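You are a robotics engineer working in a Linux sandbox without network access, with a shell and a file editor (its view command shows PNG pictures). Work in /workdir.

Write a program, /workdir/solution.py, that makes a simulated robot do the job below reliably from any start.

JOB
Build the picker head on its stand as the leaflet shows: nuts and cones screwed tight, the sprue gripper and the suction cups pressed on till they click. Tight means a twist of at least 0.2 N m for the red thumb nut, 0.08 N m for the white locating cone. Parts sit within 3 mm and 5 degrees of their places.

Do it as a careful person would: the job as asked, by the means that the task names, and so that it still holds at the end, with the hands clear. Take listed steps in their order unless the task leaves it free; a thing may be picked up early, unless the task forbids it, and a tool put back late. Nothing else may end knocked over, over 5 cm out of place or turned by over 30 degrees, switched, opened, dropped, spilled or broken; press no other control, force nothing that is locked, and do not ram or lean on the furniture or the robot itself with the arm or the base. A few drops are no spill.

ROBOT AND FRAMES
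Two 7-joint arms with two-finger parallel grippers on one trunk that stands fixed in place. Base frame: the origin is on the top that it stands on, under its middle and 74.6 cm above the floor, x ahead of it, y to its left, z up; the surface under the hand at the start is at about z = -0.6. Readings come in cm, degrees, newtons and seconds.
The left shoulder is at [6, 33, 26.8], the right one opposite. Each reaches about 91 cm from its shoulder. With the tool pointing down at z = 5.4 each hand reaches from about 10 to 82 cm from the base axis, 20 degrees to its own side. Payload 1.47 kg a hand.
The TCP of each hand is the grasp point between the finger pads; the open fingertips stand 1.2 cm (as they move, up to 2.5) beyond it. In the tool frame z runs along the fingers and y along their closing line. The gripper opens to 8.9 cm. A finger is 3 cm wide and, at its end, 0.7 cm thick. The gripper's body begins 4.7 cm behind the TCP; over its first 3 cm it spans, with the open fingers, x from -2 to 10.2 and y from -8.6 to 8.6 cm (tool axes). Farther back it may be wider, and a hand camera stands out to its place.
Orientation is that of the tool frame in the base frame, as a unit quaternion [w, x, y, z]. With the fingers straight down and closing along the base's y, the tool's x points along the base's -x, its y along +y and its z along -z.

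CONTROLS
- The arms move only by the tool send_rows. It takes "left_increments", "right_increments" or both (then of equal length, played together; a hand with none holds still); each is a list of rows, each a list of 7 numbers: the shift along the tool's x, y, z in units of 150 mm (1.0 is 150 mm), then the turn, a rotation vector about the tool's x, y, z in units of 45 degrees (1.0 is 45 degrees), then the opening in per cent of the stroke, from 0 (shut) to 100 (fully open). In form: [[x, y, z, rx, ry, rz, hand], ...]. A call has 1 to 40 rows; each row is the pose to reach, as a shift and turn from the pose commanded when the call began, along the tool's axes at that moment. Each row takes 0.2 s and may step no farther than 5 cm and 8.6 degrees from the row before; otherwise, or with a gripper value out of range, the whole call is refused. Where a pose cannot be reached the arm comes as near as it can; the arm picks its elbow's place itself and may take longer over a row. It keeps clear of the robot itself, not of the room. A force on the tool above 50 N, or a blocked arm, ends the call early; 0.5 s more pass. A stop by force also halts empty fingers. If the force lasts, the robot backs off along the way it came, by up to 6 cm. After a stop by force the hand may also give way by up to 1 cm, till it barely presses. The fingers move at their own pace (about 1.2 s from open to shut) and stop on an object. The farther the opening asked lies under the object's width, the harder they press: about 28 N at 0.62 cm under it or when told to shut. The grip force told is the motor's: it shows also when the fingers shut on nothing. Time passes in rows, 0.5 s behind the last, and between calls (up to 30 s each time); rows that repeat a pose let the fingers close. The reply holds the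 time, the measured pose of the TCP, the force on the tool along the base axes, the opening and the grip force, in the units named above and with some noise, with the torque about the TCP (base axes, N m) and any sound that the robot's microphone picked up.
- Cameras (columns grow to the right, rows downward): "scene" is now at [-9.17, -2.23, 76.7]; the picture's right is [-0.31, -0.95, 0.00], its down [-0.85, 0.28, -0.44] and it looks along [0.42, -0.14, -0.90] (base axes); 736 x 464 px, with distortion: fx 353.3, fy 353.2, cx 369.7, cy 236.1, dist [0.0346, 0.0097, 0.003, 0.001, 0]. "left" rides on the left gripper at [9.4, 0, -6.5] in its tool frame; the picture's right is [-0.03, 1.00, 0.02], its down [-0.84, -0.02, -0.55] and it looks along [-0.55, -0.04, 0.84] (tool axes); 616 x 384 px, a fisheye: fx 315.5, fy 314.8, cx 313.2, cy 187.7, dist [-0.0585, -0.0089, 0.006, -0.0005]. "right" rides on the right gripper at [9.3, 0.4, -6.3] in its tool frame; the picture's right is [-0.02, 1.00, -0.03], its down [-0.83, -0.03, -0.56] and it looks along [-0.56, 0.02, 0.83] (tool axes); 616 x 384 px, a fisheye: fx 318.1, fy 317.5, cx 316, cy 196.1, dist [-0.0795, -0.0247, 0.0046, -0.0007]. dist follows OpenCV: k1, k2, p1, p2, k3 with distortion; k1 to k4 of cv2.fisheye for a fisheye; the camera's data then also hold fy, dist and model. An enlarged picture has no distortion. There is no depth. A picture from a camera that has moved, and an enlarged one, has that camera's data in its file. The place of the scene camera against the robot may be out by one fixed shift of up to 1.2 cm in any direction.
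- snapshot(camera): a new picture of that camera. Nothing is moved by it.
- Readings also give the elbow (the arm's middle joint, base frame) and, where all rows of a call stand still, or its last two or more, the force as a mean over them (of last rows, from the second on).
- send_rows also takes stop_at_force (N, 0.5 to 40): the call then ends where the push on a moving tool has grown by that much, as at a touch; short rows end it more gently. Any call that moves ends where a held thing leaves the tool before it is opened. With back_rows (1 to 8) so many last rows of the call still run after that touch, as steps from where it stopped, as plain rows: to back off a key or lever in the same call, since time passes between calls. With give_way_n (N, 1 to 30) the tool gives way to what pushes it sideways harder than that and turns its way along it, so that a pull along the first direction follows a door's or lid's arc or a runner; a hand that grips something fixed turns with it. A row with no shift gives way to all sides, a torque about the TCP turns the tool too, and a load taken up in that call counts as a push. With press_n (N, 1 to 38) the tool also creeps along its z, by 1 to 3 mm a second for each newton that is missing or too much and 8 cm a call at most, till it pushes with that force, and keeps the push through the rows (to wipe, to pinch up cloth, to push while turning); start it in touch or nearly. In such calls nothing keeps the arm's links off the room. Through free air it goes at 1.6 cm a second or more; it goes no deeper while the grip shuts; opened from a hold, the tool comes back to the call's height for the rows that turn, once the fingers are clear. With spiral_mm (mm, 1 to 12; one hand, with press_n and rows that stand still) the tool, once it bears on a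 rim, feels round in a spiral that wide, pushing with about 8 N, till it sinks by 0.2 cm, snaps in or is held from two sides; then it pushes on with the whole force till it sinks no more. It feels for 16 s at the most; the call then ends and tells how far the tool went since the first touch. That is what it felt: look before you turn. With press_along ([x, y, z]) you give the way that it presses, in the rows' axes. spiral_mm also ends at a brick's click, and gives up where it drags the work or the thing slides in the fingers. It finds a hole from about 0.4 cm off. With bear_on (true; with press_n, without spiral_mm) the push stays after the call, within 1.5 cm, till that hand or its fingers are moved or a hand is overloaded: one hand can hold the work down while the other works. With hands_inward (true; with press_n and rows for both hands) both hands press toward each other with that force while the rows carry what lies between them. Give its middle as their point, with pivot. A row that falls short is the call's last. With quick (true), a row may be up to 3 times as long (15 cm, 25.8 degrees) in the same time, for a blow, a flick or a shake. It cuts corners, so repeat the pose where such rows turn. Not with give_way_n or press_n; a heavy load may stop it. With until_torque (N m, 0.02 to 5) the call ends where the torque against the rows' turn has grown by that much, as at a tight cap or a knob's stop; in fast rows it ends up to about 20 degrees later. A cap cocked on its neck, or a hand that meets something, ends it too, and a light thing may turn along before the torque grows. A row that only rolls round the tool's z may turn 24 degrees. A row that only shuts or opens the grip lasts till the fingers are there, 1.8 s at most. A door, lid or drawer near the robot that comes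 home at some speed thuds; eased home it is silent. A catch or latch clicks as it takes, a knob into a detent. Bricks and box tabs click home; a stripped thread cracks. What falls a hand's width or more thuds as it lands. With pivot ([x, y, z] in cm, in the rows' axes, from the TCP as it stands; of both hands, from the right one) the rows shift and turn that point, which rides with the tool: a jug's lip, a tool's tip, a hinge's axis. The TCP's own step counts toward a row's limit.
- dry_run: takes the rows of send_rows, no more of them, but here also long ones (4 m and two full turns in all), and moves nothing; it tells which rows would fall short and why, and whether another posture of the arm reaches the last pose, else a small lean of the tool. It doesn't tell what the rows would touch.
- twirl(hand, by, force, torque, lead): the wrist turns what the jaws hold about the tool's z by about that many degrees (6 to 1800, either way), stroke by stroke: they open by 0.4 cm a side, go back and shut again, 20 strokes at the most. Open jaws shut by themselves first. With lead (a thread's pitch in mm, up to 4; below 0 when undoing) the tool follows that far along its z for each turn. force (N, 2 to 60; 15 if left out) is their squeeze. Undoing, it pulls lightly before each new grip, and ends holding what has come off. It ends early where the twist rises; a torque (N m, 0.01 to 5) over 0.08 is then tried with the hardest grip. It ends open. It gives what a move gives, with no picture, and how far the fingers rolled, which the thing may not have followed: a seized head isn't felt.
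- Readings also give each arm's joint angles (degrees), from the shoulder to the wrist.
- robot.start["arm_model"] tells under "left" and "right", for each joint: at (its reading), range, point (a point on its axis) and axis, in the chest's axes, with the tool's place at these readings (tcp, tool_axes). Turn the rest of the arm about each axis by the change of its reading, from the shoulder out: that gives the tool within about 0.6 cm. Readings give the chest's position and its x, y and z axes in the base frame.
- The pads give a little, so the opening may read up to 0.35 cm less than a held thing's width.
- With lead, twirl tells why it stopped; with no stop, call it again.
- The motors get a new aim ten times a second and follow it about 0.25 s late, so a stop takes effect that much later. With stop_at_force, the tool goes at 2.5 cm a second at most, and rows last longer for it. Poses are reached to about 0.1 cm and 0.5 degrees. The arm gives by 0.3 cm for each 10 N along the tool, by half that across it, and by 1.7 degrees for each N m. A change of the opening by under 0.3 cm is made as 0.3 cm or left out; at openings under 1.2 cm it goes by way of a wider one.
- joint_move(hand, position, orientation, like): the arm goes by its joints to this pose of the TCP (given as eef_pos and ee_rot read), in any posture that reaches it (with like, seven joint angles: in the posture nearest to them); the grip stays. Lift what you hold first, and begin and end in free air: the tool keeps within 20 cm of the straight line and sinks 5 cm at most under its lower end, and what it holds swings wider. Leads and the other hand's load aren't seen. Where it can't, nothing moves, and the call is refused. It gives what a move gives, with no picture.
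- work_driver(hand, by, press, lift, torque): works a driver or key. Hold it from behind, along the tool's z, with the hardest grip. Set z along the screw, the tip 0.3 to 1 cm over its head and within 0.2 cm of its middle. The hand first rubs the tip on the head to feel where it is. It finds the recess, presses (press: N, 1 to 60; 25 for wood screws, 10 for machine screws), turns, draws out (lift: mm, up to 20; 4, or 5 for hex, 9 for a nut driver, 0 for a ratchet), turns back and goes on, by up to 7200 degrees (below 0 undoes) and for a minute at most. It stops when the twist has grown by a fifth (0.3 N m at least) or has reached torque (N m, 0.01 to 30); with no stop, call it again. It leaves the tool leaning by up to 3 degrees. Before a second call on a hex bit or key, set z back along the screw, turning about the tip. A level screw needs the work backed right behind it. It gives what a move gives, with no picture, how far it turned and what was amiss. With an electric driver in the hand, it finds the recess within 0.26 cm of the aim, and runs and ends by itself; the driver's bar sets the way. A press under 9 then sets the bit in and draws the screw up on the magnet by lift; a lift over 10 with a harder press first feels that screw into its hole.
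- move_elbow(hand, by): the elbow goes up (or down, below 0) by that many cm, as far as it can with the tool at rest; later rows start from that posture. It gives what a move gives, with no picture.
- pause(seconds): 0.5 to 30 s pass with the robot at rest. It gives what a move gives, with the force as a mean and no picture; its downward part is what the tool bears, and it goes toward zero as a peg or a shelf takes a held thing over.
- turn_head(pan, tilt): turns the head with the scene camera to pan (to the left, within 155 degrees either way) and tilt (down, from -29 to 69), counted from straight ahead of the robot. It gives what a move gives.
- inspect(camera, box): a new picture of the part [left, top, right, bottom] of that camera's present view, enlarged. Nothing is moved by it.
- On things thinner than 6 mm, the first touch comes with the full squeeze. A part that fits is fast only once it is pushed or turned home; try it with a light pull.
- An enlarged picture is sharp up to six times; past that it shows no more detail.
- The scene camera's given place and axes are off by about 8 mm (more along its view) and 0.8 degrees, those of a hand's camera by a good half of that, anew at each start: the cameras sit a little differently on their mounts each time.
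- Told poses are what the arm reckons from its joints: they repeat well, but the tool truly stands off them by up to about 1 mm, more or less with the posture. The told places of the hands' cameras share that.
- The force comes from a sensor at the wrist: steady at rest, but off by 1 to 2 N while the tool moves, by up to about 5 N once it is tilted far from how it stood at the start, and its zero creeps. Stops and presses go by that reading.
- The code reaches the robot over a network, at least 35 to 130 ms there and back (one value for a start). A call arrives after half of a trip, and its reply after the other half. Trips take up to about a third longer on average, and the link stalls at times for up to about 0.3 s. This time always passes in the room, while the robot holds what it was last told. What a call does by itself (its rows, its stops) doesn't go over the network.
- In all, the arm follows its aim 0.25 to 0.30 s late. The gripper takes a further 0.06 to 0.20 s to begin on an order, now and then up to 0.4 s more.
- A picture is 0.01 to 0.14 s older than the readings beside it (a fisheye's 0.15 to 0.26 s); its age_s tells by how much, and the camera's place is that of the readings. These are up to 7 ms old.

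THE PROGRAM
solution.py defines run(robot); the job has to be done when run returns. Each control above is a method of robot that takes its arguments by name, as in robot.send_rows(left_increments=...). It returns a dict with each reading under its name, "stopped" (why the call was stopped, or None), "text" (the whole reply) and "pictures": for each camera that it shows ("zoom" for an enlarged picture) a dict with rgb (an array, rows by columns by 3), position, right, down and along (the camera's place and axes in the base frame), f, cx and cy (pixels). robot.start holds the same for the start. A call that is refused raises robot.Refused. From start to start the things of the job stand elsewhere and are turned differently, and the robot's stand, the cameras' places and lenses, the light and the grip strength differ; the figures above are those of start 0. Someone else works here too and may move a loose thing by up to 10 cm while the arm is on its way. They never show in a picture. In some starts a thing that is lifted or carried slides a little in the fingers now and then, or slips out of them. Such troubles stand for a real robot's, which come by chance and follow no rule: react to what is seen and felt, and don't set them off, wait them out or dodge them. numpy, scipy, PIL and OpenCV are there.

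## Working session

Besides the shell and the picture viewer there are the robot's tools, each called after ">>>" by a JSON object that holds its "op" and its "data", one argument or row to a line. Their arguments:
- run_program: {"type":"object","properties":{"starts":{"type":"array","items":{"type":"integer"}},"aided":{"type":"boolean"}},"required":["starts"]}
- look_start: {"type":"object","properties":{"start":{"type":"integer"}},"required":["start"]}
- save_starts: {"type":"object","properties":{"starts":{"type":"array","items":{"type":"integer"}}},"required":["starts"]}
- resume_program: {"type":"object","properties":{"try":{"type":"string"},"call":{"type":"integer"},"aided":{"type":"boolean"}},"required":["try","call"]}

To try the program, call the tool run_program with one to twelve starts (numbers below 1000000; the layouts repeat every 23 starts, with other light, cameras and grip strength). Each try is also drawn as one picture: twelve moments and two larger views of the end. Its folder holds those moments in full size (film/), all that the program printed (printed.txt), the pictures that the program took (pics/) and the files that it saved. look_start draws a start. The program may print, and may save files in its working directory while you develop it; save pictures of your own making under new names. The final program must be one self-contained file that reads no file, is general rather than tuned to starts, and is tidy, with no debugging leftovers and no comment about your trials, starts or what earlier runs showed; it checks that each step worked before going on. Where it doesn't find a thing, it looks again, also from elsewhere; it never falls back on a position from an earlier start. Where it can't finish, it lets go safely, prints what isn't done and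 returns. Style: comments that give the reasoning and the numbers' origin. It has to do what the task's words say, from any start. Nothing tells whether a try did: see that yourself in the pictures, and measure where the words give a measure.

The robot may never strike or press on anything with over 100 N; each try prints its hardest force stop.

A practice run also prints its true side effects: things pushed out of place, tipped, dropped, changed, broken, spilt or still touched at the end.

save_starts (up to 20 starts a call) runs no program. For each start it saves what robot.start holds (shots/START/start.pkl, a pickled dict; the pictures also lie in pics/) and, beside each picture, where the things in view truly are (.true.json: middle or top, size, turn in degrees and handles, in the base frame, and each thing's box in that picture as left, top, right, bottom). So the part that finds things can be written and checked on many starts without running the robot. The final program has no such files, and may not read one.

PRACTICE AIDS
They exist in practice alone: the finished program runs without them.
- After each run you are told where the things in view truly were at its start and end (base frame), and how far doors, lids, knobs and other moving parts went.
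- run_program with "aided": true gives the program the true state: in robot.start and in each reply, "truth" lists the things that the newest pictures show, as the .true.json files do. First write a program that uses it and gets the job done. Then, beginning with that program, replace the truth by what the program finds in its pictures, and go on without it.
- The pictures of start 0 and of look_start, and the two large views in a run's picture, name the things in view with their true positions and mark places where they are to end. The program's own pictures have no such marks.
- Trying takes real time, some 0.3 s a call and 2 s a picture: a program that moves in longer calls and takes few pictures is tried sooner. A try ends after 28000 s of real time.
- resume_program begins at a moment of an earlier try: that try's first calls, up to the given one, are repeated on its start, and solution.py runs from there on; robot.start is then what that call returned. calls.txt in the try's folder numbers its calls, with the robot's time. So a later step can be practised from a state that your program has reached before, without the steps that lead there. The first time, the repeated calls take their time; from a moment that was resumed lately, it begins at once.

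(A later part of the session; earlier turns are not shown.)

```bash
cd /workdir && ls && wc -l src/*.py && cat build.sh harness.py main.py
```

```text
__pycache__
base0.py
build.sh
cases.py
dbg.py
dev.py
ed.py
harness.py
kin0.py
lg.py
main.py
mdbg.py
meas.py
meas1.py
meas2.py
mkset.py
mock.py
mont.py
pics
replay.py
rp.py
runs
shots
solution.py
src
start0
t1.py
tmp
tr.py
x1.py
x2.py
x7.py
x8.py
xlib.py
   335 src/a_geometry.py
   186 src/b_shapes.py
   272 src/c_vision.py
   238 src/d_arm.py
   262 src/e_finding.py
   137 src/f_room.py
   422 src/g_planner.py
   582 src/h_job.py
  2434 total
#!/bin/bash
cd /workdir; python3 - "$@" <<'P'
import glob,sys
open('solution.py','w').write('\n\n\n'.join(open(f).read().strip('\n') for f in sorted(glob.glob('src/*.py'))+sys.argv[1:])+'\n')
P
python3 -m py_compile solution.py; wc -l solution.py
import pickle,time,traceback,sys,functools,os
OUT=os.getcwd()
LOG=open('log.txt','w'); REC=open('rec.pkl','wb'); DEPTH=[0]; NCALL=[0]; CPU=[time.process_time()]
np.set_printoptions(precision=2,suppress=True,linewidth=200)
def say(*a): print(' '*DEPTH[0]+' '.join(map(str,a)),file=LOG,flush=True)
def fmt(x):
    if isinstance(x,Part): return f'{x.kind.name.split()[-1]}@{fmt(x.middle)}/{x.lean:.0f}'
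    if isinstance(x,Body): return f'body@{fmt(x.pose.p)}y{heading(x.pose.R[:,0]):.1f}k{x.scale:.3f}'
    if isinstance(x,Reach): return f'{x.arm.name[0].upper()}{fmt(x.pose)}o{x.opening:.1f}c{x.cost:.1f}'
    if isinstance(x,Pose): return f'{fmt(x.p)}y{wrap(heading(x.R[:,1])-90):.0f}p{np.degrees(np.arcsin(np.clip(x.R[2,0],-1,1))):.0f}'
    if isinstance(x,Grip): return f'G({x.yaw:.0f},{x.pitch:.0f},{x.aside})'
    if isinstance(x,Arm): return x.name[0].upper()
    if isinstance(x,View): return 'view'
    if isinstance(x,Kind): return x.name
    if isinstance(x,np.ndarray): return '['+' '.join(f'{v:.2f}' if len(x)<7 else f'{v:.0f}' for v in x.ravel()[:9])+']'
    if isinstance(x,(list,tuple)): return '('+' '.join(map(fmt,x[:16]))+')' if not (x and isinstance(x[0],View)) else f'{len(x)}views'
    if isinstance(x,(float,np.floating)): return f'{x:.2f}'
    return str(x)[:60]
def record(control,a,r): pickle.dump((control,a,{**r,'pictures':{k:{**p,'rgb':cv2.imencode('.png',np.asarray(p['rgb'],np.uint8),[cv2.IMWRITE_PNG_COMPRESSION,1])[1]} for k,p in r.get('pictures',{}).items()}}),REC); REC.flush()
_call=Link.__call__
def _logged(self,control,**a):
    cpu=time.process_time()-CPU[0]
    h=a.get('hand') or a.get('camera') or ('left' if 'left_increments' in a else 'right' if 'right_increments' in a else '')
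    opt={k:v for k,v in a.items() if k not in('hand','camera','left_increments','right_increments','position','orientation','like')}
    try: r=_call(self,control,**a)
    except Trouble as e:
        pickle.dump((control,a,str(e)),REC); REC.flush(); say('. REFUSED',control,h,a.get('position'),str(e)[:200]); CPU[0]=time.process_time(); raise
    NCALL[0]+=1
    record(control,a,r)
    t=[l for l in r['text'].split('\n') if not l.startswith(('left_','right_','chest','head','time','stopped','stops so','left joints','right joints','every row'))]
    line=[f'. {NCALL[0]}',r.get('time',''),f'cpu{cpu:.0f}' if cpu>1.5 else '',control.replace('send_rows','rows'),h[:1].upper(),len(a.get(h+'_increments',[])) or '',opt or '']
    if control in('send_rows','joint_move','twirl'): line+=[fmt(np.array(r[h+'_eef_pos'])),'F',r[h+'_contact_force'],'w',r[h+'_gripper_width'],r[h+'_grasp_force']]
    if control in('joint_move','twirl'): line+=[fmt(np.array(r[h+'_joint angles']))]
    if control=='joint_move' and abs(np.array(r[h+'_joint angles'])-a['like']).max()>5: line+=['UNLIKE',fmt(np.array(a['like']))]
    if r['stopped']: line+=['STOP:',r['stopped'].split('; the commanded')[0]]
    if control not in('snapshot','inspect'): line+=[t or '']
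    if control!='pause' or t or cpu>1.5: say(*[x for x in line if x!=''])
    CPU[0]=time.process_time()
    return r
Link.__call__=_logged
def trace(cls,*names,enter=True,nargs=9):
    for name in names:
        f=getattr(cls,name,None) if cls else globals().get(name)
        if f is None: continue
        def make(f,name):
            @functools.wraps(f)
            def g(*a,**k):
                args=' '.join(fmt(x) for x in a[bool(cls):][:nargs] if not callable(x) or isinstance(x,Pose))
                if enter: say('>',name,args)
                DEPTH[0]+=1
                try: r=f(*a,**k)
                except Trouble as e:
                    DEPTH[0]-=1
                    if not getattr(e,'said',0):
                        say('!',name,'TROUBLE',e); e.said=1
                        if 'JOB' in globals() and not os.path.exists(f'{OUT}/t{NCALL[0]}.gz'): JOB.args=a[1:]; dump_state(JOB,f'{OUT}/t{NCALL[0]}.gz')
                    raise
                DEPTH[0]-=1
                if r is not None or not enter: say('<',name,'' if enter else args,'=',fmt(r))
                return r
            return g
        if cls: setattr(cls,name,make(f,name))
        else: globals()[name]=make(f,name)
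def _named(): return {k:v for k,v in globals().items() if isinstance(v,(Kind,Shape)) and k.isupper() or isinstance(v,type) and v.__module__==Pose.__module__}
def dump_state(job,path):
    N={id(v):k for k,v in _named().items()}; N[id(job.link.robot)]='ROBOT'
    class P(pickle.Pickler):
        def persistent_id(s,o): return N.get(id(o))
    import gzip
    with gzip.open(path,'wb',1) as f: P(f).dump(job)
def load_state(path,robot=None):
    class U(pickle.Unpickler):
        def persistent_load(s,k): return robot if k=='ROBOT' else globals()[k]
    import gzip
    return U(gzip.open(path)).load()
trace(Hands,'look_along_bench','survey','approach','go_to_any',nargs=1)
trace(Job,'calibrate','feel_plate','update_map','locate','pick','measure_load','put_down','move_aside','clear_the_stand','insert','screw_tight','press_home','inspect_seat','make_ready','recover')
trace(Planner,'direct','moving',enter=False)
trace(Planner,'route',enter=False,nargs=1)
trace(None,'find_stand','find_leaflet','find_bench','adjust_cameras',enter=False,nargs=0)
_fit=fit_body; FITS=open('fits.pkl','wb')
def fit_body(views,body,*a,**k):
    r=_fit(views,body,*a,**k); who=sys._getframe(1).f_code.co_name
    if len(views)==1: v=views[0]; pickle.dump(dict(n=NCALL[0],who=who,kind=getattr(body,'kind',None) and body.kind.name,R=r[0].pose.R,p=r[0].pose.p,k=r[0].scale,share=r[1],cam=(v.camera.fix.R,v.camera.fix.p,v.camera.white,v.camera.bench),stand=JOB.room.stand and (JOB.room.stand.pose.R,JOB.room.stand.pose.p),level=JOB.room.level),FITS); FITS.flush()
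    if len(views)==1: say('~',who,fmt(r[0]),'moved',fmt(r[0].middle-body.middle),fmt(turn_vector(r[0].pose.R@body.pose.R.T)),'share',fmt(r[1]))
    return r
_map=Room.map_parts
def _m(self,*a): _map(self,*a); say('MAP',fmt(self.loose),'rack',fmt(self.rack),'level',fmt(self.level))
Room.map_parts=_m
_fill=Job.fill
def _f(self,seat,*a):
    say('=== FILL',len(self.room.built),fmt(seat),'call',NCALL[0]); dump_state(self,f'{OUT}/f{len(self.room.built)}.gz'); return _fill(self,seat,*a)
Job.fill=_f
class Enough(BaseException): pass
_recover=Job.recover; TROUBLES=[]; MAXT=6
def _r(self,t):
    TROUBLES.append(t)
    if len(TROUBLES)>MAXT: raise Enough
    return _recover(self,t)
Job.recover=_r
_init=Job.__init__
def _i(self,robot): globals()['JOB']=self; _init(self,robot)
Job.__init__=_i
_run=run
def run(robot):
    record('start',{},robot.start)
    try: _run(robot)
    except Enough: print('too many troubles')
    except Exception: say(traceback.format_exc()); print('EXC',traceback.format_exc()[-700:])
```

```bash
cd /workdir && cat src/h_job.py
```

```text
# ----------------------------------------------------------------- the job

class Hands:
    """The robot's moves and looks, kept clear of the room."""

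    def __init__(self, robot):
        self.link = Link(robot)
        self.arms = [Arm(self.link, name) for name in ("left", "right")]
        self.head = Camera()
        self.surveys = 0
        self.room = Room(self.look_along_bench())
        self.planner = Planner(self.room, self.arms)

    def view(self, picture, camera):
        bodies, links = [], []
        for arm in self.arms:
            own = arm.camera is camera
            bodies += [Body(finger_shape(arm.width), arm.pose), *[Body(PALM, arm.pose)] * (not own)]
            links += arm.balls(arm.joints)[:2 if own else 4]
        return View(picture, camera, bodies, np.vstack(links))

    def look(self, arm, point=None, radius=None):
        """A picture lags by up to 0.26 s, so the arm rests first."""
        self.link("pause", seconds=0.5)
        return self.view(arm.picture(point, radius), arm.camera)

    def look_along_bench(self):
        """Before an arm moves, the head finds the bench, and with it the walls."""
        views = []
        for pan in (-55, 55, 0):
            self.link("turn_head", pan=pan, tilt=60)
            self.link("pause", seconds=0.5)
            picture = self.link("snapshot", camera="scene")["pictures"]["scene"]
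            views.append(self.view(picture, self.head))
        self.head.learn_colours(views)
        return find_bench(views)

    def take_route(self, arm, joints, parking=None):
        """To a posture, after the other arm has gone to its `parking`, if that is given. Nothing
        moves unless both have a way. Tells whether they had."""
        other = self.planner.other(arm)
        route = self.planner.route(arm, joints, other.joints if parking is None else parking)
        if route is None or not (parking is None or self.take_route(other, parking)):
            return False
        for stop in route:
            arm.swing(stop)
        return True

    def travel(self, arm, pose, then=()):
        """To a pose; the other arm first makes room for it and for the poses that follow."""
        planner, other = self.planner, self.planner.other(arm)
        postures = [arm.posture(p) for p in (pose, *then)]
        if any(joints is None for joints in postures):
            raise Trouble(f"the {arm.name} arm can't reach there", look_again=False)
        work = np.vstack([planner.whole_arm(arm, joints) for joints in postures])
        in_the_way = planner.whole_arm(other, other.joints)

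        def park_and_go():
            return any(self.take_route(arm, postures[0], parking)
                       for parking in planner.parkings(other, work))

        def step_aside():
            """A hand close to the other arm's shoulder keeps that from turning."""
            return any(self.take_route(arm, joints) for joints in planner.parkings(arm, in_the_way))

        if ball_gap(in_the_way[COLUMN_BALLS:], work) > 6 and self.take_route(arm, postures[0]):
            return
        if not (park_and_go() or (step_aside() and park_and_go())):
            raise Trouble(f"there is no clear way for the {arm.name} arm", look_again=False)

    def go_to_any(self, arm, poses):
        """To the first of these poses that leaves ample room; tells whether there was one."""
        obstacles = self.room.obstacles()
        for pose in poses:
            joints = arm.posture(pose)
            if joints is not None and min(
                    self.planner.gaps(arm, pose, joints, arm.opening, obstacles)) >= AMPLE:
                try:
                    self.travel(arm, pose)
                    return True
                except Trouble:
                    return False
        return False

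    def survey(self):
        """Pictures of the whole bench from 46 cm up, from other places in each round."""
        views, round_ = [], self.surveys
        self.surveys += 1
        for arm in sorted(self.arms, key=lambda arm: -abs(arm.pose.p[1])):
            arm.set_opening(FULL_OPENING)
        for arm in sorted(self.arms, key=lambda arm: abs(arm.pose.p[1])):
            own, shift = [], (0, 17, -15)[round_ % 3]
            stations = [(70, 28), (30, 38), (-15, 33), (-70, 28)]
            if arm.joints[0] < 0:
                stations.reverse()
            for bearing, reach in stations:
                poses = []
                for nearer, yaw in itertools.product((0, 6, 12), np.roll([-90, 90], round_)):
                    # A pitch of 30 degrees points the camera straight down.
                    eye = arm.perch(arm.inward * (bearing + shift), reach - nearer, 46, arm.inward * yaw)
                    poses.append(eye @ Pose(turn(Y, 30)) @ Pose(p=-arm.mount.p))
                if self.go_to_any(arm, poses):
                    own.append(self.look(arm))
            own = own or [self.look(arm)]
            if arm.camera.white is None:
                arm.camera.learn_colours(own)
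            views += own
        return views

    def go_to_see(self, arm, point, yaw, height, pitch):
        """Aim the fingers at a point, from as near to the way asked as there is room for."""
        yaw += heading(point - arm.shoulder) + 180
        return self.go_to_any(arm, [
            Pose(pointing_down(yaw + spin, pitch), point) @ Pose(p=-(height + up) * Z)
            for up in (0, 6, 12) for spin in (0, 20, -20, 40, -40)])

    def look_around(self, point, radius):
        """Close pictures of a place from all sides, by the arm that has it in easier reach."""
        views = []
        for arm in sorted(self.arms, key=lambda arm: abs(level_distance(point, arm.shoulder) - 45)):
            arm.set_opening(FULL_OPENING)
            for yaw in (-135, -45, 45, 135):
                if self.go_to_see(arm, point, yaw, 18, -8):
                    views.append(self.look(arm, point, radius))
            if len(views) > 2:
                break
        return views

    def approach(self, reach):
        """To the beginning of a reach's straight way, if the robot agrees to the rest."""
        arm = reach.arm
        self.travel(arm, reach.hover, [reach.pose])
        if not arm.can_follow([reach.pose]):
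            raise Trouble(f"the {arm.name} arm would come too near itself", look_again=False)

    def back_off(self, arm, back):
        arm.slide(arm.pose.shifted(0.3 * back), 0.7)
        arm.glide(arm.pose.shifted(0.7 * back))

    def rise(self, reach):
        self.back_off(reach.arm, (reach.hover.p[2] - reach.arm.pose.p[2]) * Z)


class Job(Hands):
    def __init__(self, robot):
        super().__init__(robot)
        self.doubted = []        # where parts seemed to lie but did not
        self.map_is_stale = False

    # Getting to know the bench.

    def prepare(self):
        room, views = self.room, []

        def find_and_measure():
            views.extend(self.survey())
            room.stand, room.leaflet = None, find_leaflet(views, room.bench, 0)
            room.stand = find_stand(views, room.bench, room.fixtures())
            if not room.stand:
                raise Trouble("the stand is nowhere to be seen")
            room.level = 0
            room.map_fixtures(views)
            views.extend(self.calibrate())
            room.leaflet = find_leaflet(views, room.bench, room.level) or room.leaflet
            self.update_map(views)

        for arm in self.arms:
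            arm.slide(arm.pose.shifted((TALLEST_THING + 10 - arm.pose.p[2]) * Z))
        if not self.persist(find_and_measure):
            raise Trouble("the stand could not be measured")

    def calibrate(self):
        """Measure the stand and both hand cameras together, from pictures all round it. Pictures
        leave open how far along the tool a camera sits; a touch on the plate settles that."""
        room, outlines, wide = self.room, [], []
        cameras = [arm.camera for arm in self.arms]
        for arm in sorted(self.arms, key=lambda arm: norm(arm.pose.p - room.stand.middle)):
            stand = room.stand
            for yaw, height, pitch in ((-140, 24, 10), (-85, 9, 0), (-20, 27, 20), (20, 12, 0),
                                       (85, 26, 20), (140, 9, 0)):
                if self.go_to_see(arm, stand.pose.p, yaw, height, pitch):
                    view = self.look(arm, stand.middle, 10.5)
                    stand, outline = sight_stand(view, stand, [0] if outlines else [0, 90])
                    if outline:
                        outlines.append(outline)
                        room.stand = room.stand.at(Pose(stand.pose.R, room.stand.pose.p))
                    if height > 20:
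                        wide.append(self.view(arm.picture(), arm.camera))
        if min(sum(o.view.camera is camera for o in outlines) for camera in cameras) < 2:
            raise Trouble("the stand can't be made out from near")
        room.stand = adjust_cameras(outlines, room.stand, cameras)
        room.stand = adjust_cameras(outlines, room.stand, cameras, self.feel_plate())
        room.level = room.stand.pose.p[2] - room.scale * PLATE_HEIGHT
        return wide

    def feel_plate(self):
        """The plate's height, felt with the fingertips on both sides of the socket."""
        opening, obstacles = 3.6, self.room.obstacles([self.room.stand])
        over = self.room.stand.pose.p + (fingertip(opening) + 1.2) * Z
        best = self.planner.cheapest(
            [(Reach(arm, Pose(pointing_down(yaw), over), HOVER * Z, opening, norm(arm.pose.p - over) / 30),)
             for arm in self.arms for yaw in heading(self.room.stand.pose.R[:, 1]) + np.arange(0, 360, 30)],
            lambda reach: self.planner.price(reach, obstacles))
        if not best:
            raise Trouble("the stand is out of reach")
        reach, arm = best[0], best[0].arm
        arm.set_opening(opening)
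        self.approach(reach)
        arm.slide(reach.pose, 0.5, stop_at_force=4)
        touched = arm.slide(reach.pose.shifted(-2.4 * Z), 0.15, stop_at_force=3)["stopped"]
        top = arm.pose.p[2] - fingertip(arm.width)
        self.back_off(arm, reach.back + Z)
        return top if touched else None

    def update_map(self, views=()):
        """Find the loose parts; while some are lacking, look again from other places."""
        room, views = self.room, list(views)
        for round_ in range(3):
            if round_ or not views:
                views += self.survey()
            unsure = room.map_parts(views, self.doubted)
            room.map_fixtures(views)
            if any(map(room.lacking, KINDS)):
                self.seek_near(room.stand.pose.p, 13)
                for part in unsure:
                    if room.lacking(part.kind):
                        self.seek_near(part.middle, part.radius + 6)
                room.map_fixtures(views)
            if not any(map(room.lacking, KINDS)):
                break
        self.map_is_stale = False

    def seek_near(self, point, radius):
        """Look closely for lacking parts, in any attitude and on top of anything."""
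        room, views = self.room, self.look_around(point, radius)
        low, high = ([*(point[:2] + side * radius), room.level + 6 + 6 * side] for side in SIDES)
        for kind in filter(room.lacking, KINDS) if len(views) > 1 else ():
            for place in Haze(views, kind, room.bodies()).peaks(low, high)[:4]:
                if room.lacking(kind) and all(other.distance(place) > 0.3 for other in room.loose):
                    part, share = Haze(views, kind, room.bodies()).part_at(place, room.scale)
                    if share > 0.5:
                        room.loose.append(part.resting_on(max(part.bottom, room.level)))

    # Taking parts and setting them down.

    def locate(self, arm, part):
        """A close look at a loose part, which may also lie otherwise than the map has it."""
        room = self.room
        view = self.look(arm, part.middle, max(part.radius + 2, 5.5))
        others, span = room.bodies([part]), part.radius + 2.5
        chart = Chart([view], part.middle - span, part.middle + span, 0.15, others)
        by_colour = pick_out(chart, part.kind, room.scale, part.bottom, others)[1]
        seen, share = max((fit_resting([view], guess, 1.0, others)
                           for guess in (part, by_colour) if guess), key=lambda fit: fit[1])
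        if share < 0.4:
            self.doubted.append(part.middle)
            raise Trouble(f"the {part.kind.name} is not where it was")
        room.loose[room.loose.index(part)] = seen
        return seen

    def pick(self, part, reach, grip):
        arm, room, name = reach.arm, self.room, part.kind.name
        arm.set_opening(reach.opening)
        with self.planner.trying(reach):
            self.approach(reach)
            seen = self.locate(arm, part)
            exact, width = replace(reach, pose=grip.pose(seen)), grip.closing(seen)[1]
            change = norm(exact.pose.p - reach.pose.p) + 2 * norm(exact.pose.R - reach.pose.R)
            if (change > 2 or angle_between(seen.pose.axis, part.pose.axis) > 25
                    or width != grip.closing(part)[1]
                    or (change > 0.12 and self.planner.price(exact, room.obstacles([seen])) == np.inf)):
                raise Trouble(f"the {name} needs another grip", look_again=False)
            arm.glide(exact.hover)
            if arm.slide(exact.pose, 0.5, stop_at_force=4)["stopped"]:
                if norm(arm.pose.p - exact.pose.p) > 0.3:
                    self.back_off(arm, exact.hover.p - arm.pose.p)
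                    raise Trouble(f"the fingers met something on the way to the {name}")
                arm.slide(arm.pose.shifted(0.12 * Z))
            arm.set_opening(width - SQUEEZE)
            for _ in range(4):
                if not arm.stay(2)["stopped"]:
                    break
            if not arm.is_gripping() or arm.width > width + 0.4:
                arm.set_opening(reach.opening)
                self.back_off(arm, reach.back)
                raise Trouble(f"the fingers did not get the {name}")
        arm.load = squared(seen.moved(arm.pose.inverse()))
        room.loose.remove(seen)
        self.back_off(arm, reach.back)

    def measure_load(self, arm):
        """See how the part lies in the fingers. It can only have slid along the pads and swung
        about their closing line; that is believed where it explains the picture clearly better."""
        tool = arm.pose
        part = arm.load.moved(tool)
        view = self.look(arm, part.middle, 1.15 * part.radius + 0.9)
        arm.check_grip()
        if part.kind is CUP:
            across = unit(np.cross(tool.R[:, 1], part.pose.axis))
            axes = np.c_[across, np.cross(part.pose.axis, across), part.pose.axis]
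            part = replace(part, pose=Pose(axes, part.pose.p), shape=Flattened(
                CUP_SHAPE, arm.width / (2 * part.scale * CUP_SHAPE.half[1])))
        steady = search_body([view], [part], 0.2, 0.04, axes=tool.R.T[:2])
        steady, share = fit_body([view], steady, [0.1, 0.05, 0.04, 0.5, 1, 0.5], (), tool.R, 0.1)
        part, most = (steady, 24) if share > 0.6 else (part, 100)
        guesses = [part.at(part.pose.turned(turn(tool.R[:, 1], swing), part.grip_point))
                   for swing in spaced(-most, most, 8 / part.radius)]
        slid = search_body([view], guesses, 0.9, 0.08, axes=tool.R.T[::2])
        slid, slid_share = fit_body([view], slid, [0.4, 0.1, 0.4, 0.5, 6, 0.5], (), tool.R)
        seen = slid if slid_share > max(share + 0.12, 0.5) else steady
        arm.load = arm.load.at(tool.inverse() @ seen.pose)

    def put_down(self, arm):
        """Set the held part on a roomy spot, upright if the grip allows it."""
        room, name = self.room, arm.load.kind.name
        width = arm.opening + SQUEEZE
        reach = self.planner.putting(arm, arm.load, width, arm.pose.p)
        if not reach:
            raise NoRoom(f"there is no place for the {name}", look_again=False)
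        spot = reach.pose(arm.load.middle)
        with self.planner.trying(reach):
            self.approach(reach)
            self.measure_load(arm)
            planned = np.degrees(np.arcsin(reach.pose.R[2, 0]))
            change = levelling(arm.load, planned)[1] - planned
            if abs(change) > 10:
                raise Trouble(f"the {name} has swung in the fingers", look_again=False)
            R, fall = reach.pose.R @ turn(Y, change), fall_of(arm.load, width, planned + change)
            part = arm.load.moved(Pose(R))
            pose = Pose(R, [*(spot - part.middle)[:2], room.level + fall - part.bottom])
            arm.glide(pose.shifted(reach.back))
            if not arm.slide(pose.shifted(0.8 * Z), 0.5, stop_at_force=4)["stopped"]:
                arm.slide(pose.shifted(-0.4 * Z * (not fall)), 0.12, stop_at_force=3)
            arm.check_grip()
            if arm.pose.p[2] > pose.p[2] + 1.2:
                self.back_off(arm, reach.back)
                raise Trouble(f"something lies where the {name} was to go")
        part, arm.load = arm.load.moved(arm.pose), None
        room.loose.append(part.settled(room.level))
        arm.set_opening(reach.opening)
        self.back_off(arm, reach.back)

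    def move_aside(self, part):
        """Take a part to a roomy spot and, if it lies, stand it up. Tells whether it could."""
        plan = self.planner.moving(part)
        if plan:
            self.pick(part, *plan)
            self.put_down(plan[0].arm)
        return bool(plan)

    def make_ready(self, wanted):
        """Move one of these parts to a roomy spot, or else a part that hems them in."""
        in_the_way = [part for part in self.room.loose if part not in wanted and any(
            other.distance(part.skin(1.0), 9).min() < 5 for other in wanted)]
        if not any(self.move_aside(part) for part in wanted + in_the_way):
            self.doubted += [part.middle for part in wanted]
            raise NoRoom("no part that is needed can be taken")

    def clear_the_stand(self):
        shut_in = list(filter(self.planner.will_be_shut_in, self.room.loose))
        while shut_in:
            self.make_ready(shut_in)
            shut_in = [part for part in shut_in if part in self.room.loose]

    # Mounting.

    def reach_to(self, seat, arms):
        reach = self.planner.mounting(arms, seat)
        if not reach:
            raise NoRoom(f"the {seat.kind.name}'s seat is out of reach")
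        return reach

    def go_over(self, seat, arms):
        """Bring the best of these hands over a seat; gives its reach."""
        reach = self.reach_to(seat, arms)
        with self.planner.trying(reach):
            self.approach(reach)
        return reach

    def seat_as_seen(self, view, seat, others=()):
        """A seat by the stand in this very picture, which cancels the arm's error of pose."""
        stand, built = self.room.stand, self.room.built
        if seat.kind is not RAIL:
            stand, built = replace(stand, shape=STAND_WITH_RAILS), built[len(RAIL.seats):]
        seen, share = fit_body([view], stand, [0.12, 0.12, 0.08, 0.05, 0.05, 0.2], [*built, *others])
        return seat.moved(seen.pose @ stand.pose.inverse()) if share > 0.3 else seat

    def insert(self, arm, seat):
        """Bring the held part onto its seat, as far as it goes without force, and let go."""
        room, kind = self.room, seat.kind
        reach, entry = self.go_over(seat, [arm]), room.scale * kind.entry
        arm.glide(reach.pose.shifted((entry + 2.5) * Z), 1.5)
        self.measure_load(arm)
        if angle_between(arm.load.pose.axis, -Z) > 10:
            raise Trouble(f"the {kind.name} has swung in the fingers", look_again=False)
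        held = arm.load.moved(arm.pose)
        target = self.seat_as_seen(self.view(arm.picture(room.stand.middle, 10), arm.camera), seat, [held])
        R = turn_onto(held.pose.axis, Z)
        if not kind.is_round:
            R = turn(Z, wrap(2 * (heading(target.pose.R[:, 0]) - heading(R @ held.pose.R[:, 0]))) / 2) @ R
        home = arm.pose.turned(R, held.pose.p).shifted(target.pose.p - held.pose.p)
        for _ in range(2):       # the second move takes up what the first fell short
            arm.slide(home.shifted((entry + 0.4) * Z), 0.5, stop_at_force=4)
        with self.planner.trying(reach):
            for spiral in (0, 2, 4):
                if spiral:
                    arm.stay(2, press_n=6, spiral_mm=spiral)
                else:
                    arm.slide(home.shifted(-0.1 * Z), 0.2, stop_at_force=4)
                arm.check_grip()
                if arm.pose.p[2] - home.p[2] < room.scale * SLIDES_TO[kind]:
                    break
            else:
                self.rise(reach)
                raise Trouble(f"the {kind.name} does not go onto its seat", look_again=False)
        arm.load = None
        arm.set_opening(reach.opening)
        self.rise(reach)

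    def screw_tight(self, reach, part, is_cocked):
        """Twirl a nut or a cone that stands on its thread; one that has gone tight too high is
        first backed off. Tells whether the twist was reached."""
        arm, (torque, lead) = reach.arm, TIGHT[part.kind]
        if not self.planner.can_twirl(reach):
            raise NoRoom(f"there is no room to turn the {part.kind.name}")
        arm.set_opening(reach.opening)
        pose = Grip(heading(reach.pose.R[:, 1]) - 90).pose(part).shifted(0.1 * Z)
        for _ in range(2):
            arm.check_arrival(arm.slide(pose, 0.5, stop_at_force=5), pose)
        if is_cocked:
            self.link("twirl", hand=arm.name, by=-360, force=30, lead=-lead)
        for _ in range(6):       # a call ends after a minute; the nut takes five turns
            stopped = self.link("twirl", hand=arm.name, by=1800, force=15, torque=torque,
                                lead=lead)["stopped"] or ""
            if stopped:
                break
        arm.set_opening(reach.opening)
        self.rise(reach)
        slipped_at = re.search(r"about ([\d.]+) N m", stopped)
        return float(slipped_at[1]) > 0.8 * torque if slipped_at else "rose to the torque" in stopped

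    def press_home(self, reach, part):
        """Press on a part's top with the shut fingers. A catch takes up to 35 N, and in a grip
        the part would slide from about 22 N on. Tells whether it clicked or bore the full force."""
        arm = reach.arm
        arm.set_opening(0)
        pose = Pose(reach.pose.R, part.point(2 * part.shape.half[2] * Z) + fingertip(0) * Z)
        if not arm.slide(pose.shifted(0.7 * Z), 0.5, stop_at_force=4)["stopped"]:
            arm.slide(pose.shifted(-0.4 * Z), 0.2, stop_at_force=4)
        is_on_top = arm.pose.p[2] < pose.p[2] + 0.6
        is_home = is_on_top and arm.bear_down(41)
        self.rise(reach)
        return is_home

    def inspect_seat(self, arm, seat):
        """The part as it stands on a seat and its height over it; None twice if there is none."""
        room = self.room
        arm.set_opening(6)
        view = self.look(arm, (room.stand.middle + seat.middle) / 2, 10)
        seat = self.seat_as_seen(view, seat, [seat])
        if seat.kind is not RAIL:
            view = self.view(arm.picture(seat.middle + Z, seat.radius + 1.5), arm.camera)
        others = room.fixtures()
        guesses = [seat.shifted(up * Z) for up in spaced(0, room.scale * seat.kind.entry, 0.1)]
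        # From one picture, higher looks much like farther; so it is sought off its axis only last.
        for aside, tilt in ((0.04, 0.7), (0.3, 4)):
            part = search_body([view], guesses, aside, 0.04, others)
            part, share = fit_body([view], part, [0.1, 0.1, 0.3, tilt, tilt, tilt], others,
                                   reach=0.04 + aside)
            if share > 0.4:
                return part, part.pose.p[2] - seat.pose.p[2]
        return None, None

    def recover(self, trouble):
        """Note what a mishap may have changed, and lift a hand that is left close to something."""
        print(f"Trying again: {trouble}.")
        self.map_is_stale |= trouble.look_again
        if isinstance(trouble, NoRoom):
            self.room.caution = max(self.room.caution - 0.45, 0.1)
        for arm in self.arms:
            hand = np.vstack(self.planner.hand(arm.pose, arm.opening))
            height = self.room.floor_gap(hand)
            if height < 3 or (height < 12 and self.room.gap(hand, self.room.obstacles()) < 0.5):
                arm.slide(arm.pose.shifted(5 * Z), 0.5, stop_at_force=10)

    def fetch(self, seat):
        """Take up a part for a seat, if need be after setting it upright or into the open.
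        Whatever has fallen onto the work comes first."""
        room = self.room
        if self.map_is_stale:
            self.update_map()
        if not room.built:
            self.clear_the_stand()
        self.reach_to(seat, self.arms)
        for _ in range(5):
            wanted = (list(filter(room.lies_on_the_work, room.loose))
                      or [part for part in room.loose if part.kind is seat.kind])
            if plan := self.planner.direct(seat, wanted):
                self.pick(*plan)
                return plan[1].arm
            self.make_ready(wanted)
        raise Trouble(f"no {seat.kind.name} could be made ready")

    def empty_the_hands(self):
        for arm in self.arms:
            if arm.load:
                self.put_down(arm)

    def fill(self, seat):
        """Put a part on a seat and fasten it. Each round does the one thing that is next by what
        has been seen, so that the work goes on from wherever a mishap has left it."""
        room, kind, clicks = self.room, seat.kind, self.link.clicks
        may_be_there = False
        borne = 0                # how often the part there has borne the whole twist or push
        for _ in range(20):
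            try:
                self.empty_the_hands()
                if not may_be_there:
                    arm = self.fetch(seat)
                    may_be_there, borne, clicks = True, 0, self.link.clicks
                    self.insert(arm, seat)
                reach = self.go_over(seat, self.arms)
                part, height = self.inspect_seat(reach.arm, seat)
                if kind in CLICKING:
                    is_fast = self.link.clicks > clicks or borne > 1
                else:
                    is_fast = borne > 0 or kind not in TIGHT
                if not part:
                    may_be_there = False
                    self.map_is_stale |= room.lacking(kind) > 0
                # The job allows 3 mm. What stops a little higher again and again was misjudged.
                elif is_fast and height < 0.28 + 0.1 * max(borne - 1, 0):
                    return
                elif height > room.scale * SLIDES_TO[kind] + 0.25 or kind in (RAIL, STEM):
                    room.loose.append(part)          # it has caught, and is taken up anew
                    may_be_there = False
                elif kind in TIGHT:
                    borne += self.screw_tight(reach, part, is_cocked=borne > 0)
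                else:
                    borne += self.press_home(reach, part)
            except Trouble as trouble:
                self.recover(trouble)
                may_be_there |= not any(part.kind is kind for part in room.loose)
        raise Trouble(f"no {kind.name} could be mounted")

    def build(self):
        self.prepare()
        for kind in KINDS:
            for place in kind.seats:
                seat = self.room.seat(kind, place)
                self.fill(seat)
                self.room.built.append(seat)
                self.room.caution = 1.0

    def withdraw(self):
        """Set down what is still held, and take the hands well away from the work."""
        self.empty_the_hands()
        for arm in self.arms:
            arm.set_opening(FULL_OPENING)
            if arm.pose.p[2] < 25:
                self.go_to_any(arm, [arm.pose.shifted(up * Z) for up in (12, 6)])

    def persist(self, step):
        """Do a step, with two more tries after a mishap. Tells whether it went through."""
        for _ in range(3):
            try:
                step()
                return True
            except Trouble as trouble:
                self.recover(trouble)
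        return False


def run(robot):
    job = Job(robot)
    try:
        job.build()
        print("The picker head is built.")
    except Trouble as trouble:
        names = [kind.name for kind in KINDS for _ in kind.seats][len(job.room.built):]
        print(f"Giving up: {trouble}. Not mounted: {', '.join(names)}.")
    job.persist(job.withdraw)
```

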